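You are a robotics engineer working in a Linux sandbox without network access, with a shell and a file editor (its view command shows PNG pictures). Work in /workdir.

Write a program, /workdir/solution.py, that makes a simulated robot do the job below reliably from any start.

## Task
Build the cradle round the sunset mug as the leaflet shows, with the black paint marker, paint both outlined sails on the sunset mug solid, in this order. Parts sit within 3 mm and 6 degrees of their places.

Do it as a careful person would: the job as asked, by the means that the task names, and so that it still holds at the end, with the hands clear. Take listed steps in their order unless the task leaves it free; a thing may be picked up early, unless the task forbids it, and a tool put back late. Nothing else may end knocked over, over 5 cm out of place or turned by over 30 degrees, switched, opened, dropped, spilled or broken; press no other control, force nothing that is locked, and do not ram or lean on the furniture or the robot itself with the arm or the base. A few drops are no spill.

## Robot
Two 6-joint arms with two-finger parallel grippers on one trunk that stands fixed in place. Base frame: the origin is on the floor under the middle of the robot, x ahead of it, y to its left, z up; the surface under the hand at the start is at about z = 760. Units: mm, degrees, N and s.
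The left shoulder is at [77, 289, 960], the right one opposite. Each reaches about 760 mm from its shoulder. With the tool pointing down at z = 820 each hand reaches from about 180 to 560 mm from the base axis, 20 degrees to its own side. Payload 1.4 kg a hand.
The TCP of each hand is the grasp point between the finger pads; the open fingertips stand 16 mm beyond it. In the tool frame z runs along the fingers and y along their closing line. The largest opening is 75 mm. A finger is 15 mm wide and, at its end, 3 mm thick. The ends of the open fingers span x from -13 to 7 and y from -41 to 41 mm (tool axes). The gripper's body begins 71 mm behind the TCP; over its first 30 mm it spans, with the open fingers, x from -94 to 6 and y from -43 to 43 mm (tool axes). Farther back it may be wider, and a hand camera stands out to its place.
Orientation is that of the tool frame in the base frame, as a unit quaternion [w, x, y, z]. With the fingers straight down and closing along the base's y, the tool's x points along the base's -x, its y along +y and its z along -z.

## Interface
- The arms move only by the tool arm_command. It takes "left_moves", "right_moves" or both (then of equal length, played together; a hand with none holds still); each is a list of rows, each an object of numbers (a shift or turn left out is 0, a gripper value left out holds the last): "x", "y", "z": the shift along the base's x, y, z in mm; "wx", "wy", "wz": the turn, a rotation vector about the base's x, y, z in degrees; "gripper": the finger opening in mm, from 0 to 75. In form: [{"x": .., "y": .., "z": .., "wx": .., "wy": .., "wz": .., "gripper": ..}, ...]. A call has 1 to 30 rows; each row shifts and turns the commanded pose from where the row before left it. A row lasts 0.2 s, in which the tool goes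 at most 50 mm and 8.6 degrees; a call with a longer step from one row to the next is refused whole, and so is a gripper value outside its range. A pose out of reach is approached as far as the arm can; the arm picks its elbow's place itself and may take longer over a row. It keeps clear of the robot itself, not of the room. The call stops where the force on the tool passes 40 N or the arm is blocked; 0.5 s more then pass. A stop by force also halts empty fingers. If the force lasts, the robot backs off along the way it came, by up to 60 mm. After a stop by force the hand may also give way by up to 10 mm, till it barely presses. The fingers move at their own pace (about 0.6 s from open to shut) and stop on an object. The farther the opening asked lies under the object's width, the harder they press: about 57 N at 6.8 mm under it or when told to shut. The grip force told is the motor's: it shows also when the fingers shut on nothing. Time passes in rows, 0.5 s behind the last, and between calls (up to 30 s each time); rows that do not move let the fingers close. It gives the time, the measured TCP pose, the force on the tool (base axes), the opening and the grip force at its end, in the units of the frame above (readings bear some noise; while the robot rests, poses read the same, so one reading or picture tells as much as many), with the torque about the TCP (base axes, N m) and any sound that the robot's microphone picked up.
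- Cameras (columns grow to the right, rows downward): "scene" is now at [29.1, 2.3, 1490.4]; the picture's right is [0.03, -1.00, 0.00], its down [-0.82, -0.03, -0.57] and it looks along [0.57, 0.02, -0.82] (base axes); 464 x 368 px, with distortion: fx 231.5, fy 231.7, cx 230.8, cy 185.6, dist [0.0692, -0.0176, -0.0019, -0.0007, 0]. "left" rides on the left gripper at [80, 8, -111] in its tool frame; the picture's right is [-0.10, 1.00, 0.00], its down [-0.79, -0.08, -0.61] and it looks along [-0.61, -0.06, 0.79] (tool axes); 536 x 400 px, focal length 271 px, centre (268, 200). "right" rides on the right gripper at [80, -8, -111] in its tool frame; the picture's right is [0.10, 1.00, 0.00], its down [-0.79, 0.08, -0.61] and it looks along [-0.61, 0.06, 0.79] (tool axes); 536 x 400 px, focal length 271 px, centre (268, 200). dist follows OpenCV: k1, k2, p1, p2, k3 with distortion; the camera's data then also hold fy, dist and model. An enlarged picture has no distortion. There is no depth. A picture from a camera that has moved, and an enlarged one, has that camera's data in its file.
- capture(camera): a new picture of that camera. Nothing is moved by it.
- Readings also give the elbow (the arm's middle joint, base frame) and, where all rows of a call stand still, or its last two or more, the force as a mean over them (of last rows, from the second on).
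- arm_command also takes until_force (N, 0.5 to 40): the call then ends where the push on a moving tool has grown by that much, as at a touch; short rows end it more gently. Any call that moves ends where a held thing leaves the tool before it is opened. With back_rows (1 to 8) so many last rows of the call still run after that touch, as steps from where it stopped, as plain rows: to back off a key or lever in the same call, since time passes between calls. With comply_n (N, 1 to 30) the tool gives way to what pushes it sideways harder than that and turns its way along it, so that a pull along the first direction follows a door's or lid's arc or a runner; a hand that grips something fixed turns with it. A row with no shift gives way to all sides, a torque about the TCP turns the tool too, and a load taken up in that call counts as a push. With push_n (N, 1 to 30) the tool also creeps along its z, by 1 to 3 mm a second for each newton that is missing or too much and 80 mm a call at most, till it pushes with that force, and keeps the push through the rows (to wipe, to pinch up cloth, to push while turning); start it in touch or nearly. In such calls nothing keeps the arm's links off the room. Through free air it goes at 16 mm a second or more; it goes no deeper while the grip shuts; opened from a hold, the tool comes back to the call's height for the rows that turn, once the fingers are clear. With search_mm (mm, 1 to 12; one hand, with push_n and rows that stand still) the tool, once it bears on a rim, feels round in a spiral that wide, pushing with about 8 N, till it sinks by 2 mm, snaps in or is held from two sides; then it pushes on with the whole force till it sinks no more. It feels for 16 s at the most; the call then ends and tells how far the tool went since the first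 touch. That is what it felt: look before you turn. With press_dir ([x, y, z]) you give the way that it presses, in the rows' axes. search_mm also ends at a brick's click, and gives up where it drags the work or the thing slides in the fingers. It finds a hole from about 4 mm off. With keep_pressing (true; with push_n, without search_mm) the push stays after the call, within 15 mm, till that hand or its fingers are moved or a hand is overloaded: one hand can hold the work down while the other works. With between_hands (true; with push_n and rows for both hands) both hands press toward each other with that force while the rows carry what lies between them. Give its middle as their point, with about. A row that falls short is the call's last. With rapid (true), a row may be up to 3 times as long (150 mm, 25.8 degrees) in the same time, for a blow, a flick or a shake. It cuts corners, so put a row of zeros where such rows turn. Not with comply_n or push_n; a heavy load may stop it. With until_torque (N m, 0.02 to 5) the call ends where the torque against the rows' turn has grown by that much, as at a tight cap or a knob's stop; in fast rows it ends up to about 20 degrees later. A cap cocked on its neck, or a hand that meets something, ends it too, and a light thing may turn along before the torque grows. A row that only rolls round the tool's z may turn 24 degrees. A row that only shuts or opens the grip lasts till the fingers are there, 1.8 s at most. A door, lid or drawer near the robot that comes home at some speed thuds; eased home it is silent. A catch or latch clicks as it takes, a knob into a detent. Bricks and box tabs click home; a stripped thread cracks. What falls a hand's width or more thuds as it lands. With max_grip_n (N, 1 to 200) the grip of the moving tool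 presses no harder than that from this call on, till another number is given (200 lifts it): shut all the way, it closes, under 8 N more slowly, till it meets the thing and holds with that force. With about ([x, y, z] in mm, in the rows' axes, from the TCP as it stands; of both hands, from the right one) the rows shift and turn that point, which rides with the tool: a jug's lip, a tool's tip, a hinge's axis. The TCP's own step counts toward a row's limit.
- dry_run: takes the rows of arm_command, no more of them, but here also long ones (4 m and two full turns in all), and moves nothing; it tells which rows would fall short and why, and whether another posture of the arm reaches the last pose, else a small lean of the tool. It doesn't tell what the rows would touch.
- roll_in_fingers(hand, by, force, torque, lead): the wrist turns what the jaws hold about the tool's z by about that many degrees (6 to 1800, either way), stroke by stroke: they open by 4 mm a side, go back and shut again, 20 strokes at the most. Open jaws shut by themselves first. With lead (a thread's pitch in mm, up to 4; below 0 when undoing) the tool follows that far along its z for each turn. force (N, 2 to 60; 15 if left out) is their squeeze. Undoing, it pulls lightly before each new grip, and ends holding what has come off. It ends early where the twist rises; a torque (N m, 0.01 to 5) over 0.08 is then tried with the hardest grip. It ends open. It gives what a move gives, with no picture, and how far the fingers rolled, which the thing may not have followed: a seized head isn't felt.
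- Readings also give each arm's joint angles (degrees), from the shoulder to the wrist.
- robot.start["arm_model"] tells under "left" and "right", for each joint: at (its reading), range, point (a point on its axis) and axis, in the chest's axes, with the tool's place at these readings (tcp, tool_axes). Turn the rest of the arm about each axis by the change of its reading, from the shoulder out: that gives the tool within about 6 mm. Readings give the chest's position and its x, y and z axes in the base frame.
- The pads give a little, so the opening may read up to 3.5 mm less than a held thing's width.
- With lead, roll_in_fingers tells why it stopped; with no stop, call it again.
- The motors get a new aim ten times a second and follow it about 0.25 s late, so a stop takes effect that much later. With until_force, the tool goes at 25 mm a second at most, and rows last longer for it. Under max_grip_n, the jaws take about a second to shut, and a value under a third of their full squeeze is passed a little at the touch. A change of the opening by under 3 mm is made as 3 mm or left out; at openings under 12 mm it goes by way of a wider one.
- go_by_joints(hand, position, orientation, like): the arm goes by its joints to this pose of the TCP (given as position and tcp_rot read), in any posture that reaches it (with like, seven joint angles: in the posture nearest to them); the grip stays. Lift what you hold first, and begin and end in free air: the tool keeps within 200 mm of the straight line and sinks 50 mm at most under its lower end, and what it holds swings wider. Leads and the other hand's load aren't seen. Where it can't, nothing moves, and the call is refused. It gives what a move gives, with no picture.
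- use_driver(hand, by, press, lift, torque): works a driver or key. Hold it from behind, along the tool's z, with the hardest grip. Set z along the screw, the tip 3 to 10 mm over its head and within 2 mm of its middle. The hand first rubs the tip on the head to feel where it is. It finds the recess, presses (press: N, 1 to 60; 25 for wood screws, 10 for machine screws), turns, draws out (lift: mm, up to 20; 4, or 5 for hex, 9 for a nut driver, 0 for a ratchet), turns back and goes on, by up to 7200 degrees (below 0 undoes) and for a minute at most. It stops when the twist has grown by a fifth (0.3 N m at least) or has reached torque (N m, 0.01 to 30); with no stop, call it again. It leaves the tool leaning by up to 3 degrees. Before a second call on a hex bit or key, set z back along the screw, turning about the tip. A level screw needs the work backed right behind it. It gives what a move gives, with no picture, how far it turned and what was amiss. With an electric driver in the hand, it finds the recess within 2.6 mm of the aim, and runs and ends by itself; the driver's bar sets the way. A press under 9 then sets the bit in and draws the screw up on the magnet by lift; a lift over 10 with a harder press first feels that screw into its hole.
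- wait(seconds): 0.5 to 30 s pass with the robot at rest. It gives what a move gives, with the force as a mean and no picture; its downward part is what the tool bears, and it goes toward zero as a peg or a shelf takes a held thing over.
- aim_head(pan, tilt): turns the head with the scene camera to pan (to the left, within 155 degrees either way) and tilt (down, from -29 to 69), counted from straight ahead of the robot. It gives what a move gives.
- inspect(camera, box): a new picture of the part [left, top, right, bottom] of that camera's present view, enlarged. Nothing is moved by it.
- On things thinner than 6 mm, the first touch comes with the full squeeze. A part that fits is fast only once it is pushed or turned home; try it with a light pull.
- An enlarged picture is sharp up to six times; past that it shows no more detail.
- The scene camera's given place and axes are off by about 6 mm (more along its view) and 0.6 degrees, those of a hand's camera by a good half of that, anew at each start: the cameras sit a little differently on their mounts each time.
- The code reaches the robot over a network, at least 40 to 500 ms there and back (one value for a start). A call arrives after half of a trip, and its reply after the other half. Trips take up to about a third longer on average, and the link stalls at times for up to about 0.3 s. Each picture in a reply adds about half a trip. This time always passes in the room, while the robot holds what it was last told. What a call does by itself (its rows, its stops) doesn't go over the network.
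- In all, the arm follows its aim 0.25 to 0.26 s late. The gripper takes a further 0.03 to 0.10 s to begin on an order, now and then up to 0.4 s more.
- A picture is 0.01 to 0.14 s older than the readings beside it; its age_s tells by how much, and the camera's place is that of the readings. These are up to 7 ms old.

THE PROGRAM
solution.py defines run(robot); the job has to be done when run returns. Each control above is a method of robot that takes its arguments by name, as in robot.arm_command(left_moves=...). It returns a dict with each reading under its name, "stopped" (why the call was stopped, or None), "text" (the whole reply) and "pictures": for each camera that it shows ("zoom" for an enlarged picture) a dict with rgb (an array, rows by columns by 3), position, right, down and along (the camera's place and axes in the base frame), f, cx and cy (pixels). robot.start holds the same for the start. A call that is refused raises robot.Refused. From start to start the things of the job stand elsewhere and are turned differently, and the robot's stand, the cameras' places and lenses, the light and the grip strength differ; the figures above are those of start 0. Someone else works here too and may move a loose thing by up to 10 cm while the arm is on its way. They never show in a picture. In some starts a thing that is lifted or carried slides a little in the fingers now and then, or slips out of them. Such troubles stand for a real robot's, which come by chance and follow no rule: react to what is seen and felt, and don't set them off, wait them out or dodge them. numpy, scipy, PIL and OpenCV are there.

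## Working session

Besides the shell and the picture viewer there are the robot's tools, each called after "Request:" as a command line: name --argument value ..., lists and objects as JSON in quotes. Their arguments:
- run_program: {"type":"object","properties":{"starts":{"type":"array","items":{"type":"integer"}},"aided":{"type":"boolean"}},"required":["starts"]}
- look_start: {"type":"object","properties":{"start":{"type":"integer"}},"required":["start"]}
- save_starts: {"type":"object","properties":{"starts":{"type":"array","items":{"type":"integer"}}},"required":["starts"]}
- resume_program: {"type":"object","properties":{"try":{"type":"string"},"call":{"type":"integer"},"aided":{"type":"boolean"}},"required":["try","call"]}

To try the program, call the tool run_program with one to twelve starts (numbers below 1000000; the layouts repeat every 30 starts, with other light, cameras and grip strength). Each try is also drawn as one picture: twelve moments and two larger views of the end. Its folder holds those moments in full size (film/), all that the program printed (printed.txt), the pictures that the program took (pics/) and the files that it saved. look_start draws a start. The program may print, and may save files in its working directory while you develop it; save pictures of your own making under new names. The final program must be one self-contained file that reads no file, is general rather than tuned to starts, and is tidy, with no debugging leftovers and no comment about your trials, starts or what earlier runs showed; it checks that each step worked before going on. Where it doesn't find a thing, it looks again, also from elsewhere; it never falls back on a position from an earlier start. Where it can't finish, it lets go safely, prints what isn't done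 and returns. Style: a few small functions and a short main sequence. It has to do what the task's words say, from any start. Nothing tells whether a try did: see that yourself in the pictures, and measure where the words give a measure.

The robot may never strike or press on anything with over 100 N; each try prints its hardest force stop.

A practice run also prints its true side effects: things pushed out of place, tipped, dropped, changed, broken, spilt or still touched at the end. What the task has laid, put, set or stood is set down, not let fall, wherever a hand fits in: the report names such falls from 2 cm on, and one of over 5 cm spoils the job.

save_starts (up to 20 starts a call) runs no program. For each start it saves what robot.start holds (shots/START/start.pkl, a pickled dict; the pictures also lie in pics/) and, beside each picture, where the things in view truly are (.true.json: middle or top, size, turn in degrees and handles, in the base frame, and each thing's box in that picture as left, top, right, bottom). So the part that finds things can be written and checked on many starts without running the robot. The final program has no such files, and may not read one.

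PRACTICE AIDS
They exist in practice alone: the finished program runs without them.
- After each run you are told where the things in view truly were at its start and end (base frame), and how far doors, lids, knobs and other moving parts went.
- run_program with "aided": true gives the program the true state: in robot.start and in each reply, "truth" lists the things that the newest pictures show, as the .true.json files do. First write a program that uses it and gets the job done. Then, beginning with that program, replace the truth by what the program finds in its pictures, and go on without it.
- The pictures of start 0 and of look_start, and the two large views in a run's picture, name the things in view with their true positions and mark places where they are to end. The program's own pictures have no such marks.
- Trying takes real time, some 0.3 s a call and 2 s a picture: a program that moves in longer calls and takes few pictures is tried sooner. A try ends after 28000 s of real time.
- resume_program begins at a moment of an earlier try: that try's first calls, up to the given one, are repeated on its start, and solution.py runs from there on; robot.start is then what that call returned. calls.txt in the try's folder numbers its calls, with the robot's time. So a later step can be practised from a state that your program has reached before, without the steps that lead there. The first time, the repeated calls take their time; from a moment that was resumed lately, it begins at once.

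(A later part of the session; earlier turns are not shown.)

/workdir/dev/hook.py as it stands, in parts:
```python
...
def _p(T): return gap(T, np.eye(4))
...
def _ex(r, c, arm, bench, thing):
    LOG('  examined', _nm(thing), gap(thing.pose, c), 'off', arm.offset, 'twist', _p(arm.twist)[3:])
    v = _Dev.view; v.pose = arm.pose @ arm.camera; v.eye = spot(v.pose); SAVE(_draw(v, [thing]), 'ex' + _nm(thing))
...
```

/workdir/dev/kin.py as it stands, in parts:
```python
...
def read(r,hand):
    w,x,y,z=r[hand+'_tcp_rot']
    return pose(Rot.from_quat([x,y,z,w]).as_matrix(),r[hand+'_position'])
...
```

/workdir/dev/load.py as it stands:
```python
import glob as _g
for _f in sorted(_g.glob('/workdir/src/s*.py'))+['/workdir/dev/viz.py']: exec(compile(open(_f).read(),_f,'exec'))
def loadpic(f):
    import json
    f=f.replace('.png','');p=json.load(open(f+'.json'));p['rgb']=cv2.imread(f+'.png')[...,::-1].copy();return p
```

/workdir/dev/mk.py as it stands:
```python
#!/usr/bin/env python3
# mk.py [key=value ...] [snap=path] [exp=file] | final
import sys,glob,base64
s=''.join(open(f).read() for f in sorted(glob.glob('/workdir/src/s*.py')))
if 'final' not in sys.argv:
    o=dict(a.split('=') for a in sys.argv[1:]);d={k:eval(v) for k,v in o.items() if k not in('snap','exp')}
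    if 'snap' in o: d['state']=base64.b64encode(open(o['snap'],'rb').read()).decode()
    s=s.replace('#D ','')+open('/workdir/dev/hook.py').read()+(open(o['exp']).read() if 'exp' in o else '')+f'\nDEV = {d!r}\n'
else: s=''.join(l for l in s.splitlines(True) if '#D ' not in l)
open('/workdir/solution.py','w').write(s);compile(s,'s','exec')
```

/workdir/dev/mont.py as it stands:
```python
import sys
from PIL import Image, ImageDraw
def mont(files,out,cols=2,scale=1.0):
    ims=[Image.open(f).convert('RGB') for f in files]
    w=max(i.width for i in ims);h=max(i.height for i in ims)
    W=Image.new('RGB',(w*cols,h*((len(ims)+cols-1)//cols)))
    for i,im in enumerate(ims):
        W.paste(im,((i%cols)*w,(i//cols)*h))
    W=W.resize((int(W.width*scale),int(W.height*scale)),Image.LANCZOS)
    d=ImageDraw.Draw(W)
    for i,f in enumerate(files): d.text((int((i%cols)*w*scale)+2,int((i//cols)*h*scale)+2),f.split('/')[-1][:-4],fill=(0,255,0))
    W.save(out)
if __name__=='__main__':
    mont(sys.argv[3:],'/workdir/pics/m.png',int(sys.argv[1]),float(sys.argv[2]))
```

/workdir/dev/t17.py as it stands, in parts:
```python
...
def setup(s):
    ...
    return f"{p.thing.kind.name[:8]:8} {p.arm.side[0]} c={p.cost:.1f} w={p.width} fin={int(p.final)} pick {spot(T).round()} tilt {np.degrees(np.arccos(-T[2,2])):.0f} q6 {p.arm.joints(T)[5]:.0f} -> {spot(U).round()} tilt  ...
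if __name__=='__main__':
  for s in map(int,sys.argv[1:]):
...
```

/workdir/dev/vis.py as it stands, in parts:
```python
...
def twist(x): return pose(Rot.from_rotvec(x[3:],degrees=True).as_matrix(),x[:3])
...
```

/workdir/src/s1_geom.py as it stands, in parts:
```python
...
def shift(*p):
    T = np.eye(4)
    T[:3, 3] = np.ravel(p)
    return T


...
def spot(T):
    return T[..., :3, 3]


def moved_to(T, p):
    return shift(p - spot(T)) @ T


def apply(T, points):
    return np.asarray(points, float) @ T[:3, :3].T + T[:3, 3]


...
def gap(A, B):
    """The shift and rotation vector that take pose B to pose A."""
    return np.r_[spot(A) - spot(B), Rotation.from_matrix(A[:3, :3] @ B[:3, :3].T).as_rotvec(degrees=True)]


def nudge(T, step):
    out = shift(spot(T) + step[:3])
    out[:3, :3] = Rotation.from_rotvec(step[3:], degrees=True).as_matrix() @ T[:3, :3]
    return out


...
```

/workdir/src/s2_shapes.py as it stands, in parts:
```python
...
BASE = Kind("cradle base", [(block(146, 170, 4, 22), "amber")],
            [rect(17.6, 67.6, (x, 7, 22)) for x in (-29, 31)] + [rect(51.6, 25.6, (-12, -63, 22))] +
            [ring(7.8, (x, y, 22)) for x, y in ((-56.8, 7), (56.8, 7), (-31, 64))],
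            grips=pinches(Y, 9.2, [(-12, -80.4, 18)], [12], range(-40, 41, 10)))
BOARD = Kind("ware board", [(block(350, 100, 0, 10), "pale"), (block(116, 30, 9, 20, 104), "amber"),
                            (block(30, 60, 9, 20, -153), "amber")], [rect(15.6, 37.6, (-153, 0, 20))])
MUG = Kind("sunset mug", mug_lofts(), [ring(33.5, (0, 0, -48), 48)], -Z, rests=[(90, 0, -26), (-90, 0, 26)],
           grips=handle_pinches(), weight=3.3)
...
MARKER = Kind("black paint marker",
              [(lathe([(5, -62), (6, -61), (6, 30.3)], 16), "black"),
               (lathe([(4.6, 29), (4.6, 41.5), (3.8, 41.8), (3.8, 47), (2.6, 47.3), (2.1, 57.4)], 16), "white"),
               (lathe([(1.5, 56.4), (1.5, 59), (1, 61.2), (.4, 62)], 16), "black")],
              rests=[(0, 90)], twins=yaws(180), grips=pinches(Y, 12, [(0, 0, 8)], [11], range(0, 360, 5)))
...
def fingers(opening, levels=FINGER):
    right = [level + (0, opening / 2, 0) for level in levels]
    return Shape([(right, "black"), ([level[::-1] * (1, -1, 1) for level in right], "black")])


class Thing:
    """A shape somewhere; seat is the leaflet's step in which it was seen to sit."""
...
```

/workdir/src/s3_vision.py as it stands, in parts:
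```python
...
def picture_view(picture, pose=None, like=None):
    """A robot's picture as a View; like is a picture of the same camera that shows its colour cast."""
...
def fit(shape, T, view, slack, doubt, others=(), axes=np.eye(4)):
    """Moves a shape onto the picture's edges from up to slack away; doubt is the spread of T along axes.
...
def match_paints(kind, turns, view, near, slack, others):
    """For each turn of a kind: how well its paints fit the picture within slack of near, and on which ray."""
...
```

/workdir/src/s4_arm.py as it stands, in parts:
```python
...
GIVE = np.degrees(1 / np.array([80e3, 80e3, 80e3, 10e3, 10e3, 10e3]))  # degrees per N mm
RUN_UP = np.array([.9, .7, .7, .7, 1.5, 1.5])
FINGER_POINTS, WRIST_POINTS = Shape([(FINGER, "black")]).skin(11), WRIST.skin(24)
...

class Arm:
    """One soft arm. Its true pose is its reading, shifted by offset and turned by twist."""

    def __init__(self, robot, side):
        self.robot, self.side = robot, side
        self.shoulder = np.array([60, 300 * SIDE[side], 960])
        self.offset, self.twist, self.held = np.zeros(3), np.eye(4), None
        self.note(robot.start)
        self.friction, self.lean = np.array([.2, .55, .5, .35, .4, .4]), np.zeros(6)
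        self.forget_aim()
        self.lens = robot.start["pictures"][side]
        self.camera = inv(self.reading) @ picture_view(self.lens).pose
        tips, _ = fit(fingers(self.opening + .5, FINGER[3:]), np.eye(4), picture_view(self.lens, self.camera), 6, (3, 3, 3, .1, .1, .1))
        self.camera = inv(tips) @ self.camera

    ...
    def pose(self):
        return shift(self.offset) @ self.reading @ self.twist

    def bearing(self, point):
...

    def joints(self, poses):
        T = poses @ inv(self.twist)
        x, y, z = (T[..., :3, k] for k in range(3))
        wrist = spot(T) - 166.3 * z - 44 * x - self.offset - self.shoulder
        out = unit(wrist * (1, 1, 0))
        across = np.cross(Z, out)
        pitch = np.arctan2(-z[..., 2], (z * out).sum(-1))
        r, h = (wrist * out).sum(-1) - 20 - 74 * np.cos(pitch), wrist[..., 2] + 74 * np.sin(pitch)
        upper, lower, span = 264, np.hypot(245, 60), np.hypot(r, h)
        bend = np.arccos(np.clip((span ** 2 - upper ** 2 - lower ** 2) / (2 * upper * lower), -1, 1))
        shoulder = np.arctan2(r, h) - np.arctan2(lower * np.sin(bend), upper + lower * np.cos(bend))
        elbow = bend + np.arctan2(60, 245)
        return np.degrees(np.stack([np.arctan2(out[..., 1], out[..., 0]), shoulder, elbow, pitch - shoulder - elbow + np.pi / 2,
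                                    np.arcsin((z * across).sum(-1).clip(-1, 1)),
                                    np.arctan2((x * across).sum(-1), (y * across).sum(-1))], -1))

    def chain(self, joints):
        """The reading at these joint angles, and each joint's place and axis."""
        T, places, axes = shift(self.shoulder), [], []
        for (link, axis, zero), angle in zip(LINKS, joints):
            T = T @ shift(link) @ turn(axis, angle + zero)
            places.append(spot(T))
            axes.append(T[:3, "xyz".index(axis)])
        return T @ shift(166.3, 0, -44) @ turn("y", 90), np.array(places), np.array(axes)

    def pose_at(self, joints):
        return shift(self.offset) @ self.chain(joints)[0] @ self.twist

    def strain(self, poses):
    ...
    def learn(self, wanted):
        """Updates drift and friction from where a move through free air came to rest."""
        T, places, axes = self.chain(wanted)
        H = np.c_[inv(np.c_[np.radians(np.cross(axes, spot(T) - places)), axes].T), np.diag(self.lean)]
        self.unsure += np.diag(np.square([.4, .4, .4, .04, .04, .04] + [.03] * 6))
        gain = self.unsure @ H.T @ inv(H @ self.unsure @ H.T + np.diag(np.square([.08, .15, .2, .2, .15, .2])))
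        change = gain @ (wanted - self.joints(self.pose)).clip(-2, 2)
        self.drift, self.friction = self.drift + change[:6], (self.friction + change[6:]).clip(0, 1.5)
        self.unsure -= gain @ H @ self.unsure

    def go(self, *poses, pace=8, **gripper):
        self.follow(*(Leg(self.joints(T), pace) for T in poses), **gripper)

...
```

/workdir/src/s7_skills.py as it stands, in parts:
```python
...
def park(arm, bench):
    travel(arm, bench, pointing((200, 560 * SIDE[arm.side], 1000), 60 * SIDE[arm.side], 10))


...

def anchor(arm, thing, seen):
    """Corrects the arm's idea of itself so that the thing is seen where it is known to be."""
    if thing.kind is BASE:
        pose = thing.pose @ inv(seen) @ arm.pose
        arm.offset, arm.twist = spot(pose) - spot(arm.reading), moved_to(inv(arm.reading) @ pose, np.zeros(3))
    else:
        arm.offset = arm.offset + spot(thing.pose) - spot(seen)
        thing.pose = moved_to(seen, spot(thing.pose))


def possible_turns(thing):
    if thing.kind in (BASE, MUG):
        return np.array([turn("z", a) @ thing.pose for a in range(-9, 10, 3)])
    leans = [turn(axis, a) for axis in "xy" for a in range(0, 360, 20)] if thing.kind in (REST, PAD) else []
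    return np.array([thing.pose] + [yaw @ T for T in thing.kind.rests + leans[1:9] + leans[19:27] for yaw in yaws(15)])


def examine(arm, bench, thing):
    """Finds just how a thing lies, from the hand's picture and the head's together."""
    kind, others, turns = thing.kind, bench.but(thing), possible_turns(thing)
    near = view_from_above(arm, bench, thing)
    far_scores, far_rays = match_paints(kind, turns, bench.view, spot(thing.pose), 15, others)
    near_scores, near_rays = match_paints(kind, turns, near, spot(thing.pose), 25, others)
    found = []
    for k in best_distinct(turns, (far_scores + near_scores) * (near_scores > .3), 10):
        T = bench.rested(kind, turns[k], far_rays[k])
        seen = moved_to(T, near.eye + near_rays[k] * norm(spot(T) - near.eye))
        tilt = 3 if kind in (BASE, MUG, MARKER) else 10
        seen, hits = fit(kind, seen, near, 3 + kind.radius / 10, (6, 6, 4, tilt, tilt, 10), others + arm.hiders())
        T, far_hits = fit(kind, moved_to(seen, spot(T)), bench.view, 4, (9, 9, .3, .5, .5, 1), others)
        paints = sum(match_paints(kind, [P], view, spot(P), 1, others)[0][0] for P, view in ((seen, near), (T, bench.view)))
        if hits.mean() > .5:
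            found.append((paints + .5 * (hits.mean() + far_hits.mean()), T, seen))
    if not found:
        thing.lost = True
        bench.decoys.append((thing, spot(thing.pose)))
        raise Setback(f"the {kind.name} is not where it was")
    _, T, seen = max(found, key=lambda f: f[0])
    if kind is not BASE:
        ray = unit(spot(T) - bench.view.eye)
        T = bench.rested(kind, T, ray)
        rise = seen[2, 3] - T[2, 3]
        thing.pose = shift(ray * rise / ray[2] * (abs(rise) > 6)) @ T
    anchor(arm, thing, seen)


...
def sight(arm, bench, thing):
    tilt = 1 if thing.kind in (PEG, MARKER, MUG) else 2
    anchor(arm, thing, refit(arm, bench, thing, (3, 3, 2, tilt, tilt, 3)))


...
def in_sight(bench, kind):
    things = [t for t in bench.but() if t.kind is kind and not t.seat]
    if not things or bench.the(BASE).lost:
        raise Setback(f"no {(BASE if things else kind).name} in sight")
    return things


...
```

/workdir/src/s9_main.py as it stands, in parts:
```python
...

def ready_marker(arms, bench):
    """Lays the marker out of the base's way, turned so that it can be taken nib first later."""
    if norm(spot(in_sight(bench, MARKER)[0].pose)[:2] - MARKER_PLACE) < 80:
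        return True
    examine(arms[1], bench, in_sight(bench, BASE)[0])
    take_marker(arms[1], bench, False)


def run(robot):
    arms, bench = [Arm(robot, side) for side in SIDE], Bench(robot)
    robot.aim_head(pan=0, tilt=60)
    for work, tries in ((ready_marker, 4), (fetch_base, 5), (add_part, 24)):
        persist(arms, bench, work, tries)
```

Request:
run_program --starts '[0,3,9]'

```text
start 0: the program ran to its end; ended at 207 s after 88 calls; force stops 0; side effects: none; picture: runs/022_start0/film.png
truly, at the start (base frame, mm): vee block middle [410.0, 102.0, 792.0], turned -88.0 degrees; vee block middle [462.0, 103.0, 792.0], turned -88.0 degrees; stop peg middle [438.0, 25.0, 802.0], turned -88.0 degrees; stop peg middle [439.0, -19.0, 802.0], turned -88.0 degrees; stop peg middle [440.0, -63.0, 802.0], turned -88.0 degrees; hand rest middle [393.0, 14.0, 803.0], turned -161.0 degrees; cork pad middle [368.0, 264.0, 772.0], turned -18.0 degrees; sunset mug middle [590.0, -165.0, 792.0], turned -83.0 degrees; black paint marker middle [454.0, -217.0, 766.0], turned 144.0 degrees; small ware board middle [436.0, 85.0, 770.0], turned -88.0 degrees; wheel head middle [615.0, 150.0, 816.0], turned to -0.0 degrees (shut 0.0, open 360.0); banding wheel middle [615.0, 150.0, 780.0], turned -90.0 degrees; cradle base middle [575.0, -355.0, 771.0], turned -90.0 degrees
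truly, at the end (base frame, mm): vee block middle [410.0, 102.0, 792.0], turned -88.0 degrees; vee block middle [462.0, 103.0, 792.0], turned -88.0 degrees; stop peg middle [438.0, 25.0, 802.0], turned -88.0 degrees; stop peg middle [439.0, -19.0, 802.0], turned -88.0 degrees; stop peg middle [440.0, -63.0, 802.0], turned -88.0 degrees; hand rest middle [393.0, 14.0, 803.0], turned -161.0 degrees; cork pad middle [368.0, 264.0, 772.0], turned -18.0 degrees; sunset mug middle [590.0, -165.0, 792.0], turned -83.0 degrees; black paint marker middle [454.0, -217.0, 766.0], turned 144.0 degrees; cradle base middle [575.0, -355.0, 771.0], turned -90.0 degrees; cap of the black marker middle [482.0, -535.0, 766.0], turned -64.0 degrees; cap of the grey marker middle [670.0, -507.0, 770.0], turned -50.0 degrees; grey paint marker middle [711.0, -472.0, 770.0], turned -50.0 degrees; white paint marker middle [713.0, -492.0, 770.0], turned 130.0 degrees; marker tray middle [715.0, -486.0, 767.0], turned -140.0 degrees; cap of the peach marker middle [693.0, -533.0, 770.0], turned -50.0 degrees
truly, parts that move: wheel head turns from 0 (shut) to 360 (open) degrees: -0 at the start, -0 to -0 on the way, -0 at the end
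clock 206.2 calls 88

start 3: the program ran to its end; ended at 188 s after 85 calls; force stops 0; side effects: none; picture: runs/022_start3/film.png
truly, at the start (base frame, mm): vee block middle [419.0, 188.0, 792.0], turned -90.0 degrees; vee block middle [471.0, 188.0, 792.0], turned -90.0 degrees; stop peg middle [445.0, 110.0, 802.0], turned -90.0 degrees; stop peg middle [445.0, 66.0, 802.0], turned -90.0 degrees; stop peg middle [445.0, 22.0, 802.0], turned -90.0 degrees; hand rest middle [518.0, 319.0, 796.0], turned 158.0 degrees; cork pad middle [385.0, 376.0, 771.0], turned 96.0 degrees; sunset mug middle [590.0, -65.0, 792.0], turned -83.0 degrees; black paint marker middle [420.0, -164.0, 766.0], turned 157.0 degrees; small ware board middle [445.0, 170.0, 770.0], turned -90.0 degrees; wheel head middle [615.0, 250.0, 816.0], turned to 0.2 degrees (shut 0.0, open 360.0); banding wheel middle [615.0, 250.0, 780.0], turned -90.0 degrees; cradle base middle [575.0, -255.0, 771.0], turned -90.0 degrees; hair dryer switch middle [598.0, 496.0, 805.0], slid to -0.0 (shut 0.0, open 16.0); hair dryer middle [553.0, 505.0, 789.0], turned -152.0 degrees
truly, at the end (base frame, mm): vee block middle [419.0, 188.0, 792.0], turned -90.0 degrees; vee block middle [471.0, 188.0, 792.0], turned -90.0 degrees; stop peg middle [445.0, 110.0, 802.0], turned -90.0 degrees; stop peg middle [445.0, 66.0, 802.0], turned -90.0 degrees; stop peg middle [445.0, 22.0, 802.0], turned -90.0 degrees; hand rest middle [518.0, 319.0, 796.0], turned 158.0 degrees; cork pad middle [385.0, 376.0, 771.0], turned 96.0 degrees; sunset mug middle [590.0, -65.0, 792.0], turned -83.0 degrees; black paint marker middle [420.0, -164.0, 766.0], turned 157.0 degrees; cradle base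 middle [575.0, -255.0, 771.0], turned -90.0 degrees; cap of the grey marker middle [670.0, -407.0, 770.0], turned -50.0 degrees; grey paint marker middle [711.0, -371.0, 770.0], turned -50.0 degrees; white paint marker middle [713.0, -392.0, 770.0], turned 130.0 degrees; marker tray middle [715.0, -386.0, 767.0], turned -140.0 degrees; cap of the peach marker middle [693.0, -433.0, 770.0], turned -50.0 degrees; peach paint marker middle [734.0, -398.0, 770.0], turned -50.0 degrees
truly, parts that move: wheel head turns from 0 (shut) to 360 (open) degrees: 0.2 at the start, 0.2 to 0.2 on the way, 0.2 at the end; hair dryer switch slides from 0 (shut) to 16 (open) mm: -0 at the start, -0 to -0 on the way, -0 at the end; nib of the black marker slides from 0 (shut) to 3 (open) mm: -0 at the start, -0 to -0 on the way, -0 at the end
clock 187.9 calls 85

start 9: the program ran to its end; ended at 174 s after 85 calls; force stops 0; side effects: none; picture: runs/022_start9/film.png
truly, at the start (base frame, mm): vee block middle [426.0, 159.0, 792.0], turned -89.0 degrees; vee block middle [478.0, 160.0, 792.0], turned -89.0 degrees; stop peg middle [454.0, 82.0, 802.0], turned -89.0 degrees; stop peg middle [454.0, 38.0, 802.0], turned -89.0 degrees; stop peg middle [455.0, -6.0, 802.0], turned -89.0 degrees; hand rest middle [374.0, 249.0, 793.0], turned 29.0 degrees; cork pad middle [449.0, 295.0, 781.0], turned -89.0 degrees; sunset mug middle [590.0, -115.0, 792.0], turned -83.0 degrees; black paint marker middle [434.0, -165.0, 766.0], turned 164.0 degrees; hair dryer middle [553.0, 455.0, 789.0], turned -152.0 degrees; cradle base middle [575.0, -305.0, 771.0], turned -90.0 degrees; small ware board middle [452.0, 142.0, 770.0], turned -89.0 degrees;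 hair dryer switch middle [598.0, 446.0, 805.0], slid to -0.0 (shut 0.0, open 16.0)
truly, at the end (base frame, mm): vee block middle [426.0, 159.0, 792.0], turned -89.0 degrees; vee block middle [478.0, 160.0, 792.0], turned -89.0 degrees; stop peg middle [454.0, 82.0, 802.0], turned -89.0 degrees; stop peg middle [454.0, 38.0, 802.0], turned -89.0 degrees; stop peg middle [455.0, -6.0, 802.0], turned -89.0 degrees; hand rest middle [374.0, 249.0, 793.0], turned 29.0 degrees; cork pad middle [449.0, 295.0, 781.0], turned -89.0 degrees; sunset mug middle [590.0, -115.0, 792.0], turned -83.0 degrees; black paint marker middle [434.0, -165.0, 766.0], turned 164.0 degrees; cradle base middle [575.0, -305.0, 771.0], turned -90.0 degrees; cap of the black marker middle [567.0, -456.0, 766.0], turned -44.0 degrees; cap of the grey marker middle [670.0, -457.0, 770.0], turned -50.0 degrees; grey paint marker middle [711.0, -422.0, 770.0], turned -50.0 degrees; white paint marker middle [713.0, -442.0, 770.0], turned 130.0 degrees; marker tray middle [715.0, -436.0, 767.0], turned -140.0 degrees; cap of the peach marker middle [693.0, -483.0, 770.0], turned -50.0 degrees
truly, parts that move: hair dryer switch slides from 0 (shut) to 16 (open) mm: -0 at the start, -0 to -0 on the way, -0 at the end
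clock 174.2 calls 85
```

```bash
cd /workdir/dev && cat > t19.py <<'E'
exec(open('t17.py').read().split("if __name__")[0])
from scipy.optimize import least_squares
import os
arms,b=setup(0);arm=arms[1]
for s,by in ((0,-355),(3,-255),(9,-305)):
    B=shift(575,by,760)
    if not os.path.exists(f'/tmp/cal{s}.pkl'):
        out,cam,B0,lens=pickle.load(open(f'../runs/022_start{s}/cal.pkl','rb'));D=[]
        for rd,lean,pic,T,dr,fr in out:
            v=picture_view(pic,rd@cam,lens);th=Thing(BASE,B);turns=possible_turns(th)
            sc,rays=match_paints(BASE,turns,v,spot(B),25,[]);best=[]
            for k in np.argsort(-sc)[:3]:
                P=moved_to(turns[k],v.eye+rays[k]*norm(spot(B)-v.eye));hid=[Thing(fingers(75),rd)]
                P,h=fit(BASE,P,v,14,(9,9,9,4,4,6),hid);P,h=fit(BASE,P,v,4,(9,9,9,4,4,6),hid);best.append((h.mean(),P))
            h,P=max(best,key=lambda b:b[0]);D.append((rd,lean,inv(rd@cam)@P,h,T))
        pickle.dump((D,cam),open(f'/tmp/cal{s}.pkl','wb'))
    D,cam=pickle.load(open(f'/tmp/cal{s}.pkl','rb'))
    print('start',s,'hits',np.sort([d[3] for d in D])[:4],'reading-vs-goal std',np.array([gap(d[0],d[4]) for d in D[5:]]).std(0))
    D=[d for d in D if d[3]>.7];Q=[arm.joints(d[0]) for d in D]
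    def grav(q):
        T,pl,ax=arm.chain(q);c=apply(T,(-35,0,-100));return (np.cross(c-pl,-Z)*ax).sum(1)/100
    G=[grav(q) for q in Q]
    names=dict(off=3,twist=3,tshift=3,dq=6,lean=6,grav=6,sg=6,scale=6,wrot=2)
    def res(x,use):
        p={n:np.zeros(k) for n,k in names.items()};i=0
        for n in use: p[n]=x[i:i+names[n]];i+=names[n]
        r=[]
        for d,q,g in zip(D,Q,G):
            T=nudge(np.eye(4),np.r_[p['off'],p['wrot'],0])@arm.chain(q+p['dq']+p['lean']*d[1]+p['grav']*g+p['sg']*np.tanh(g*30)+p['scale']*q/100)[0]@nudge(np.eye(4),np.r_[p['tshift'],p['twist']])
            r.append(gap(T@cam@d[2]@shift(0,0,22),B@shift(0,0,22))*(1,1,1,3,3,3))
        return np.r_[np.ravel(r),x*.1]
    for use in (['off','twist'],['off','twist','tshift'],['off','dq'],['off','dq','lean'],['off','dq','lean','twist','tshift'],['off','dq','lean','grav','sg','scale','twist','tshift']):
        n=sum(names[u] for u in use);f=least_squares(res,np.zeros(n),args=(use,),loss='soft_l1',f_scale=2)
        print(' ','+'.join(use),(f.fun[:-n].reshape(-1,6).std(0)/(1,1,1,3,3,3)).round(1),str(f.x.round(1)).replace('  ',' ') if n>6 else '')
E
python3 t19.py
```

```text
start 0 hits [0.51 0.62 0.8  0.83] reading-vs-goal std [0.81 0.68 1.34 0.19 0.17 0.18]
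  off+twist [1.9 1.7 2.8 0.5 0.7 0.4] 
  off+twist+tshift [1.3 1.4 2.9 0.5 0.7 0.4] [ 0.2 -0.4 0.3 1. -0.2 -1.3 0.3 0.6 -3.5]
  off+dq [0.8 1.1 0.6 0.3 0.1 0.2] [-4.7 2.5 6.4 0.4 0.2 0.7 -1.8 -1.4 -0.9]
  off+dq+lean [0.8 0.9 0.5 0.2 0.1 0.1] [-5.8 2.7 7.3 0.4 0.5 0.4 -1.8 -1.4 -0.9 -0.1 -0.  0.1 0. -0.1 -0.1]
  off+dq+lean+twist+tshift [0.7 0.4 0.5 0.2 0.1 0.1] [-4.7 2.2 3.2 0.4 0.3 0.3 -1.6 -1.3 -0.5 -0.2 -0. -0.  0. -0.1 -0.1 0.1 0.1 -0.4 -0.6 -0.1 -3.1]
  off+dq+lean+grav+sg+scale+twist+tshift [0.7 0.4 0.4 0.1 0.1 0.1] [-3.7 2.  1.9 0.4 -0.9 0.2 -1.2 -1.3 -0.5 -0.2 -0.  0.  0. -0. -0.1 -0.  0.3 -0.  0.1 0.6 0.8 -0. -0.9 0.2 0.  0. -0.  0.6 0.2 0.4 -0.1 0.1 0.1 0.1 0.2 -0.4 -0.5 -0.2 -0.6]
start 3 hits [0.5  0.82 0.84 0.85] reading-vs-goal std [0.94 1.11 1.2  0.25 0.23 0.18]
  off+twist [3.2 4.3 5.2 1.4 0.9 0.8] 
  off+twist+tshift [2.1 1.6 6.  1.5 1.1 0.9] [ 5.4  3.4  2.6 -1.7 -1.7 -1.3  2.8 -3.1 -10. ]
  off+dq [0.8 1.4 0.7 0.3 0.1 0.2] [-15.4 -2.5  8.6 -0.5  0.6  0.1 -3.8  2.1 -1.5]
  off+dq+lean [0.9 1.1 0.7 0.2 0.1 0.2] [-16.7 -2.7  9.1 -0.5  0.9 -0.3 -3.7  2.1 -1.5 -0.1 -0.  0.  -0.  -0.1 -0. ]
  off+dq+lean+twist+tshift [0.8 0.7 0.5 0.3 0.1 0.2] [-14.6 -1.7  5.4 -0.6  0.7 -0.1 -3.5  2.1 -1.  -0.2 -0.  0.  0.  -0.1 -0.  -0.1 -0.  -0.6 -0.5 -0.5 -3.2]
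  off+dq+lean+grav+sg+scale+twist+tshift [0.7 0.6 0.6 0.1 0.1 0.1] [-13.2 -1.8  5.1 -0.6 -0.7  0.5 -3.7  2.1 -1.  -0.1 -0.  -0.  0.  -0.  -0.1 -0.  0.3 -0.3  0.5  0.1 -0.6  0.  -0.7  0.5  0.  0.  0.  0.4 -0.  0.3  0.4 -0.8  0.2
 -0.1  0.  -0.6 -0.5 -0.5 -0.4]
start 9 hits [0.79 0.82 0.83 0.84] reading-vs-goal std [0.68 0.6  1.04 0.21 0.2  0.17]
  off+twist [2.1 3.4 3.5 0.9 0.4 0.5] 
  off+twist+tshift [2.  1.8 3.8 0.9 0.5 0.6] [-8.4 0.9 0.6 0.1 1.2 -1.5 -2.3 -1.3 6.3]
  off+dq [0.8 1.4 0.7 0.2 0.2 0.2] [12.6 1.3 4.1 0. -0.2 1.3 2. -0.2 -1.7]
  off+dq+lean [0.9 0.9 0.7 0.2 0.1 0.2] [10.4 1.1 5.6 0.1 0.4 0.7 2. -0.3 -1.7 -0.1 -0.1 0.  0. -0.1 -0. ]
  off+dq+lean+twist+tshift [0.7 0.5 0.6 0.2 0.1 0.2] [12.4 0.9 2.3 0.1 0.1 0.8 2.2 -0.2 -0.9 -0.2 -0.1 0.  0. -0. -0.  0.1 -0.1 -0.8 -0.4 -0.2 -2.7]
  off+dq+lean+grav+sg+scale+twist+tshift [0.7 0.5 0.5 0.2 0.1 0.2] [11.2 0.8 2.6 0.1 -1.  0.1 1.9 -0.2 -0.9 -0.2 -0.1 0.  0. -0. -0. -0.  0.5 -0.3 0.8 0.9 1.3 0. -1.  0.1 0.1 0.1 -0.2 0.4 0.  1.  0.9 0.7 -0.1 0.1 -0. -0.8 -0.1 -0.2 0.1]
```

```bash
cd /workdir && python3 - <<'E'
p='src/s4_arm.py';s=open(p).read()
s=s.replace('''    """One soft arm. Its true pose is its reading, shifted by offset and turned by twist."""''','''    """One soft arm. It learns how far its shoulder and joints are from their readings (offset, zero)."""''')
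s=s.replace('''        self.offset, self.twist, self.held = np.zeros(3), np.eye(4), None
''','''        self.offset, self.zero, self.held = np.zeros(3), np.zeros(6), None
        self.doubt = np.diag(np.square([8, 8, 4, .5, .6, .8, 2.5, 2.5, 2.5]))
''')
s=s.replace('''        return shift(self.offset) @ self.reading @ self.twist
''','''        return self.pose_at(solve_joints(self.reading, self.shoulder) - BACKLASH * self.lean)
''')
a=s.index("    def joints(self, poses):");b=s.index("    def chain")
body=s[a:b]
s=s[:a]+'''    def joints(self, poses):
        return solve_joints(poses, self.shoulder + self.offset) - self.zero

'''+s[b:]
body='\n'.join(l[4:] for l in body.split('\n')).replace("def joints(self, poses):\n    T = poses @ inv(self.twist)\n","def solve_joints(T, mount):\n").replace("self.offset - self.shoulder","mount")
s=s.replace("class Arm:",body+"\nclass Arm:")
s=s.replace('''        return shift(self.offset) @ self.chain(joints)[0] @ self.twist
''','''        return shift(self.offset) @ self.chain(joints + self.zero)[0]

    def jacobian(self, joints, point):
        _, places, axes = self.chain(joints)
        return np.c_[np.radians(np.cross(axes, point - places)), axes].T

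    def correct(self, seen, known, place_doubt, turn_doubt):
        """Updates offset and zero so that what the hand's camera has seen lies where it is known to be."""
        riding = inv(self.pose) @ seen
        H = np.c_[np.eye(6, 3), self.jacobian(self.joints(self.pose), spot(seen))]
        self.doubt += np.diag(np.square([place_doubt] * 3 + [.03] * 3 + [.1] * 3))
        change = kalman(self.doubt, H, [.1] * 3 + [turn_doubt] * 3, gap(known, seen))
        self.zero = self.zero + change[3:]
        self.offset = self.offset + spot(known) - spot(self.pose @ riding)
''')
a=s.index("        T, places, axes = self.chain(wanted)");b=s.index("    def go(")
s=s[:a]+'''        H = np.c_[inv(self.jacobian(wanted, spot(self.reading))), np.diag(self.lean)]
        self.unsure += np.diag(np.square([.4, .4, .4, .04, .04, .04] + [.03] * 6))
        change = kalman(self.unsure, H, [.08, .15, .2, .2, .15, .2], (wanted - self.joints(self.pose)).clip(-2, 2))
        self.drift, self.friction = self.drift + change[:6], (self.friction + change[6:]).clip(0, 1.5)

'''+s[b:]
s=s.replace("def solve_joints",'''def kalman(doubt, H, noise, surprise):
    """The change of a state that a surprising measurement calls for; shrinks its covariance in place."""
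    gain = doubt @ H.T @ inv(H @ doubt @ H.T + np.diag(np.square(noise)))
    doubt -= gain @ H @ doubt
    return gain @ surprise


def solve_joints''')
s=s.replace("RUN_UP = ","BACKLASH = np.array([.17, 0, 0, 0, 0, 0])\nRUN_UP = ").replace("np.array([.2, .55, .5, .35, .4, .4])","np.array([.37, .55, .5, .35, .4, .4])")
open(p,'w').write(s)
p='src/s7_skills.py';s=open(p).read()
a=s.index("def anchor");b=s.index("def possible_turns")
s=s[:a]+'''def anchor(arm, thing, seen, doubt):
    """Makes arm and thing agree. The hand sees better how a small thing is turned, the head a large one."""
    riding, large = inv(arm.pose) @ seen, thing.kind in (BASE, BOARD)
    arm.correct(seen, thing.pose, doubt, .2 if large else 90)
    if not large:
        thing.pose = arm.pose @ riding


'''+s[b:]
s=s.replace("if thing.kind in (BASE, MUG):","if thing.kind in (BASE, BOARD, MUG):").replace("tilt = 3 if kind in (BASE, MUG, MARKER) else 10","tilt = 10 if kind.radius < 50 else 3")
s=s.replace("    if kind is not BASE:\n        ray","    if kind not in (BASE, BOARD):\n        ray").replace("    anchor(arm, thing, seen)\n","    anchor(arm, thing, seen, 4)\n").replace("(3, 3, 2, tilt, tilt, 3)))","(3, 3, 2, tilt, tilt, 3)), 1.5)")
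open(p,'w').write(s)
p='src/s9_main.py';s=open(p).read()
s=s.replace('''    examine(arms[1], bench, in_sight(bench, BASE)[0])
''','').replace("def ready_marker",'''def calibrate(arms, bench):
    for arm, kind in zip(arms, (BOARD, BASE)):
        if not arm.zero.any():
            examine(arm, bench, in_sight(bench, kind)[0])
            park(arm, bench)
    return True


def ready_marker''').replace("((ready_marker, 4)","((calibrate, 3), (ready_marker, 4)")
open(p,'w').write(s)
p='dev/hook.py';s=open(p).read()
s=s.replace("'twist', _p(arm.twist)[3:]","'zero', arm.zero")
open(p,'w').write(s)
p='dev/mont.py';s=open(p).read()
s=s.replace("    w=max","    if len({i.size for i in ims})>1: ims=[i.resize((int(i.width*min(536/i.width,400/i.height)),int(i.height*min(536/i.width,400/i.height)))) for i in ims]\n    w=max").replace("    for i,f in enumerate(files): d.text","    for i,f in enumerate(files):\n      if not f.endswith('.jpg'): d.text")
open(p,'w').write(s)
E
dev/mk.py setbacks=2 until=500
```

```text
(no output)
```

Request:
run_program --starts '[0]'

```text
start 0: the program ran to its end; ended at 500 s after 236 calls; force stops 0; side effects: cradle vee1 is still touched; picture: runs/023_start0/film.png
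truly, at the start (base frame, mm): vee block middle [410.0, 102.0, 792.0], turned -88.0 degrees; vee block middle [462.0, 103.0, 792.0], turned -88.0 degrees; stop peg middle [438.0, 25.0, 802.0], turned -88.0 degrees; stop peg middle [439.0, -19.0, 802.0], turned -88.0 degrees; stop peg middle [440.0, -63.0, 802.0], turned -88.0 degrees; hand rest middle [393.0, 14.0, 803.0], turned -161.0 degrees; cork pad middle [368.0, 264.0, 772.0], turned -18.0 degrees; sunset mug middle [590.0, -165.0, 792.0], turned -83.0 degrees; black paint marker middle [454.0, -217.0, 766.0], turned 144.0 degrees; small ware board middle [436.0, 85.0, 770.0], turned -88.0 degrees; wheel head middle [615.0, 150.0, 816.0], turned to -0.0 degrees (shut 0.0, open 360.0); banding wheel middle [615.0, 150.0, 780.0], turned -90.0 degrees; cradle base middle [575.0, -355.0, 771.0], turned -90.0 degrees
truly, at the end (base frame, mm): vee block middle [408.0, -278.0, 795.0], turned -5.0 degrees; vee block middle [368.0, -163.0, 846.0], turned -94.0 degrees; stop peg middle [438.0, 25.0, 802.0], turned -88.0 degrees; stop peg middle [439.0, -19.0, 802.0], turned -88.0 degrees; stop peg middle [440.0, -63.0, 802.0], turned -88.0 degrees; hand rest middle [393.0, 14.0, 803.0], turned -161.0 degrees; cork pad middle [368.0, 264.0, 772.0], turned -18.0 degrees; sunset mug middle [590.0, -165.0, 792.0], turned -83.0 degrees; black paint marker middle [337.0, -513.0, 766.0], turned -29.0 degrees; cradle base middle [412.0, -309.0, 771.0], turned -5.0 degrees; small ware board middle [436.0, 85.0, 770.0], turned -88.0 degrees; wheel head middle [615.0, 150.0, 816.0], turned to -0.0 degrees (shut 0.0, open 360.0); banding wheel middle [615.0, 150.0, 780.0], turned -90.0 degrees; brush water jar middle [755.0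, 15.0, 808.0], turned -90.0 degrees; hair dryer middle [553.0, 405.0, 789.0], turned -152.0 degrees
truly, parts that move: wheel head turns from 0 (shut) to 360 (open) degrees: -0 at the start, -0 to -0 on the way, -0 at the end; hair dryer switch slides from 0 (shut) to 16 (open) mm: -0 at the start, -0 to -0 on the way, -0 at the end; nib of the black marker slides from 0 (shut) to 3 (open) mm: -0 at the start, -0 to -0 on the way, -0 at the end
Trying again: the right arm stopped: stopped in row 14 (right hand): the held thing left the tool; the commanded pose is now the measured one
Trying again: the vee block does not go into its seat
ABORT time
clock 500.1 calls 236
```

```bash
cd /workdir && cat runs/023_start0/log.txt | cut -c1-170
```

```text
10 12s survey lost: [] base [575.2 -365.7 -0.8]
13 32s examined board [0. 0. 0. 0. 0. 0.] off [11.5 -13.9 15.9] zero [-0.2 -0.2 -1.3 1.5 -2.4 2.4]
17 49s examined base [0. 0. 0. 0. 0. 0.] off [-7. 1.7 -2.7] zero [0. -0. 0. -1.5 -2.3 -0.5]
25 56s survey lost: [] base [575.1 -365.6 -0.8]
27 64s examined marker [-3.3 -4. 0.2 1.5 2.9 -0.7] off [-9.8 -3.1 -6.8] zero [0.2 -0.2 0.2 -1.5 -2.3 -0.4]
27 64s PICK marker right cost 5.34 w 12 final False [450.8 -222.5 766.3] tilt 19.83 q [9. 38. 99. 32. 18. -41.] put [330. -520. 766.]
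30 73s refit marker 0.90 233 [1.8 -1.1 -5.8 -1.1 0.8 0.4]
31 78s miss [2. 1.2 2.3] sunk 2.17
32 83s miss [-0.5 0.6 -0.4] sunk 2.17
35 87s grasped 11.20 [-1.2 0.3 -0.7 0.3 -0. 0.2]
37 90s refit marker 0.91 156 [-0.2 -0.4 -0.4 -0.8 0.6 0.2]
40 104s refit marker 0.99 163 [2.3 4. 0.8 -2.1 0.8 -0.2]
52 118s survey lost: [] base [574.9 -365.5 -0.9]
59 118s survey lost: [] base [574.8 -365.5 -0.9]
61 133s examined base [0. 0. 0. 0. 0. 0.] off [-7.1 -0.9 -1.9] zero [0.5 -0.6 1.1 -2.2 -2.5 -0.1]
64 140s refit base 0.84 746 [-0.2 3.7 -0.4 0.1 0.2 -0. ]
65 145s miss [0.7 1.1 3.3] sunk 0
66 150s miss [-0.4 0.2 1.5] sunk 0
67 151s grasped 9.00 [1. -0.3 1.7 0.2 -0.6 0.1]
69 160s STOPPED stopped in row 14 (right hand): the held thing left the tool; the commanded pose is now the measured one
69 160s SETBACK the right arm stopped: stopped in row 14 (right hand): the held thing left the tool; the commanded pose is now the measured one
77 166s survey lost: [] base [491.5 -357.9 45.3]
79 174s examined base [0. 0. 0. 0. 0. 0.] off [-7.6 -0.6 -0.7] zero [0.2 -0.5 0.9 -2. -2.2 -0.5]
82 180s refit base 0.89 736 [-1.3 1.9 0.7 -0.2 0.4 0.1]
83 185s miss [0.1 -0.9 1.8] sunk 0
84 186s grasped 9.20 [-0.9 -0.1 1.4 0.1 -0.2 -0.4]
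85 190s drag 22.07 5.31 [28.7 5.5 -4.7 1.3 -4.8 -4.1] 10.80
86 192s drag 6.20 6.24 [10.6 5.4 -0.9 1.1 -1.4 -4.1] 9.20
87 193s drag -1.68 5.99 [0.9 3.7 0.6 0.6 0.3 -3.2] 9.00
88 197s drag -9.15 4.62 [21.3 16.1 -4.9 2.6 -4.1 0.5] 9.20
100 210s survey lost: [] base [407.8 -315.2 84. ]
107 210s survey lost: [] base [407.7 -315.2 84. ]
110 228s examined block [-1. -0.2 2. 1.1 -0.2 -0. ] off [-12.9 -1.1 1.7] zero [0.2 -0.5 0.8 -2. -2.1 -0.5]
110 228s PICK block right cost 1.75 w 66 final True [407.2 99.6 794.5] tilt 20.92 q [49. 62. 49. 56. -13. 47.] put [403.8 -283.1 793.9]
113 237s refit block 0.62 875 [-0.1 0.6 -0.5 0.3 -2.5 0.2]
114 242s miss [-0.3 1.6 3.1] sunk 0
115 247s miss [0.7 -1.6 -0.5] sunk 0
116 249s grasped 65.10 [0.8 -1.3 -0.4 0.4 -0.1 0.1]
118 252s refit block 0.68 712 [-0.8 0. -0.3 -0. 0.9 -0.6]
123 267s refit base 1.00 231 [-3.4 -0.2 -0.8 0.6 0.2 0.1]
124 267s refit block 0.88 708 [-0. 0.1 -0.2 -2.1 -0.6 -0.8]
126 272s refit base 1.00 254 [-0.6 -0.9 -0.4 0.1 0.3 0. ]
127 272s refit block 0.91 623 [-0.1 -0.1 -0. -0.6 -0. -0. ]
127 272s insert 0 off [0.8 0.4 8.2 -0.5 0. -0.3] trim [-0.2 0.3 0. 0. 0. 0.2]
129 278s refit base 1.00 269 [0. -0.1 0.2 -0. 0.1 0. ]
130 278s refit block 0.92 615 [0. -0.1 0.1 -0. -0.1 -0.2]
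130 278s insert 1 off [-0.7 0.6 5. -0.1 0.3 0.1] trim [0.3 -0.1 0. 0. 0. -0. ]
135 286s refit base 1.00 217 [0.2 0.2 0.4 0.2 -0. 0.2]
136 286s refit block 0.79 761 [-0.6 -0.5 1.1 -0.6 0.1 -0. ]
136 286s sits [-0.6 -0.5 1.1 -0.6 0.1 -0. ]
136 286s SEATED block
145 296s survey lost: [] base [407.6 -315.2 83.9]
148 309s examined block [-0.8 -0.1 1.4 -2.5 -3.6 179.1] off [-13.7 -1.9 -1.4] zero [0.4 -0.4 0.4 -2.1 -2.4 -0.3]
148 309s PICK block right cost 2.45 w 66 final True [459.8 100.7 793.9] tilt 31.11 q [47. 64. 47. 47. -18. 43.] put [397.3 -342.7 795. ]
151 318s refit block 0.68 843 [-0.8 1.6 -0.7 -0.7 -2.1 -0.7]
152 324s miss [0.4 2. 2.6] sunk 0
153 328s miss [-0.1 0.1 -1.1] sunk 0
154 330s grasped 65.10 [1.1 0.7 -1.3 0.3 -0. 0.2]
156 333s refit block 0.58 714 [0. 0. 0.4 -0.3 -2.7 0.7]
161 349s refit base 0.49 432 [-0.2 5.2 -4.3 -0.1 1.8 -0.1]
162 349s refit block 0.56 707 [0. 0. -0.1 0.1 0.1 0.2]
164 354s refit base 0.62 356 [-1.1 3.5 -0.4 -0.1 -0.7 0.4]
165 354s refit block 0.66 705 [0.1 0.9 -0.6 -2.8 1.3 0.8]
165 354s insert 0 off [3.4 -1.7 9.9 -3. 1.5 0.4] trim [-1.6 -0.7 0. 0. 0. 0.1]
167 360s refit base 0.60 359 [-0.4 1.6 0.1 -0. -0.4 0.2]
168 360s refit block 0.69 710 [0. 0.2 -0.2 0.1 0.3 0.4]
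168 360s insert 1 off [-1.2 -1.4 9.6 0. 0.7 0.6] trim [-0.3 -0.6 0. 0. 0. -0.1]
170 365s refit base 0.60 364 [0.3 -0.3 0. -0.1 -0.2 0.2]
171 365s refit block 0.65 714 [-0.1 0.3 -0.1 0.1 0. -0.2]
171 365s insert 2 off [0.1 0.5 9.8 0.1 0.1 -0.2] trim [-0.6 -0.6 0. 0. 0. -0.1]
173 370s refit base 0.60 363 [0. -0.2 0.1 -0.1 -0.1 0.1]
174 370s refit block 0.69 710 [-0. 0.4 -0.3 -0.2 0.2 0.1]
174 370s insert 3 off [0.9 0.9 9.6 -0.5 0.4 -0.3] trim [-1.3 -0.9 0. 0. 0. 0.2]
176 376s refit base 0.60 363 [0.1 0.4 -0. 0. -0.1 -0.1]
177 376s refit block 0.68 709 [0. -0.2 0.1 0. 0. 0.1]
177 376s insert 4 off [-0.2 -0.5 9.8 0.1 0.1 0.3] trim [-1.2 -1.4 0. 0. 0. 0.1]
179 381s refit base 0.62 363 [-0.1 0.1 -0. 0.1 -0.1 -0. ]
180 381s refit block 0.67 710 [0. -0.1 0.1 -0. -0.1 -0.1]
180 381s insert 5 off [-0.2 -0.4 9.8 -0.2 0.2 -0.2] trim [-0.9 -0.7 0. 0. 0. 0.2]
182 387s refit base 0.63 362 [-0.1 0.2 0. 0.1 0.2 0.1]
183 387s refit block 0.69 711 [-0. -0. 0.1 -0. -0.1 -0.1]
183 387s insert 6 off [0.1 -0.7 9.9 0.1 -0.1 -0.1] trim [-1.3 -0.6 0. 0. 0. 0.1]
185 392s refit base 0.61 363 [-0.3 -0.4 -0.1 -0. 0.1 -0. ]
186 392s refit block 0.67 710 [-0. 0.1 -0.1 0.1 0.1 0.1]
186 392s insert 7 off [0.4 0.5 9.7 -0. 0.4 0.3] trim [-0.9 -0.4 0. 0. 0. -0.1]
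188 398s refit base 0.62 364 [0.1 -0.2 0.1 -0. 0. 0.1]
189 398s refit block 0.69 709 [0. -0.5 0.4 -0.6 -0.7 -0.8]
189 398s insert 8 off [-0.7 -0.4 10.2 -0.8 -0.6 -1. ] trim [-0.9 -0.3 0. 0. 0. 0. ]
191 403s refit base 0.61 363 [0. 1. 0.1 0. -0.1 0. ]
192 403s refit block 0.71 711 [0. -0. 0. -0.2 -0.1 -0.2]
192 403s insert 9 off [0.2 -0.7 9.6 -0.2 0.1 -0.2] trim [-0.7 -0.8 0. 0. 0. 0. ]
194 409s refit base 0.60 362 [0. -0.4 -0.3 -0.1 0. 0. ]
195 409s refit block 0.76 701 [-0.1 -0.2 -0. 0.3 0.1 -0.8]
195 409s insert 10 off [0.2 0.2 9.4 0.1 0.3 -0.9] trim [-1.3 -0.5 0. 0. 0. 0. ]
197 414s refit base 0.61 363 [-0.1 0.2 -0. 0. 0. -0. ]
198 414s refit block 0.69 712 [0. 0. -0.1 0.9 0.4 0.4]
198 414s insert 11 off [-0.3 -1.6 9.5 0.9 0.4 0.6] trim [-0.7 0.2 0. 0. 0. -0.1]
200 420s refit base 0.56 389 [0.4 -1.2 0.1 0.1 -0. -0.1]
201 420s refit block 0.62 706 [0. -0.4 0.3 1.5 0.2 0.6]
201 420s insert 12 off [0.2 1.5 9.9 1.2 0.3 0.4] trim [-1.2 0.1 0. 0. 0. 0.1]
203 425s refit base 0.60 364 [0. -0.6 0.3 0.1 -0. 0.1]
204 425s refit block 0.69 705 [-0.1 0.8 -0.6 -1.3 0.5 0. ]
204 425s insert 13 off [-0.3 1.5 9.7 -1.4 0.4 0.3] trim [-1.3 -0.3 0. 0. 0. -0.1]
206 430s refit base 0.61 362 [-0.1 1.3 0.2 0. -0.1 -0. ]
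207 430s refit block 0.69 702 [0. -0. 0. 0. 0. 0.1]
207 430s insert 14 off [0.7 -1.1 9.8 -0.2 0.1 -0.3] trim [-1.4 -0.2 0. 0. 0. 0.2]
209 436s refit base 0.59 364 [0. -0.3 -0.1 -0.1 0.1 -0. ]
210 436s refit block 0.69 701 [-0. 0. -0. -0.1 -0. -0.1]
210 436s insert 15 off [-0.9 -0.5 9.8 -0.1 0. 0.1] trim [-1.2 0.2 0. 0. 0. 0.1]
210 436s SETBACK the vee block does not go into its seat
213 446s refit block 0.72 701 [-0.2 1.2 -0.6 0.2 0.4 0.6]
226 465s survey lost: [] base [407.6 -315.2 83.9]
228 476s examined block [0.5 0.1 1.2 0.6 -1.8 -0.4] off [-15.8 -3.9 1.6] zero [0.1 -0. 0.1 -2.5 -2.3 -0.3]
228 476s PICK block right cost 0.43 w 66 final True [292.6 -12.9 783.3] tilt 2.02 q [54. 41. 93. 48. 1. -34.] put [397.3 -342.6 795.1]
231 483s refit block 0.64 861 [-1.8 -1.7 -1.1 1.3 -0.1 -0.1]
232 488s miss [-0.3 1.2 1.5] sunk 0
233 490s grasped 64.90 [-0.5 1.5 1.4 0.1 -0.2 0. ]
235 492s refit block 0.79 741 [-0.2 1.2 -1.6 -0.2 0.8 0.5]
```

```bash
cd /workdir && cat > dev/v <<'E'
#!/bin/bash
# v run cols scale n1 n2 ...
cd /workdir/runs/$1*; c=$2; s=$3; shift 3
python3 /workdir/dev/mont.py $c $s $(for n in "$@"; do ls v$(printf %04d $n)_*.jpg; done)
E
chmod +x dev/v; dev/v 023 3 1 13 107 113 129 130 136 161 170 171
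```

```text
(no output)
```

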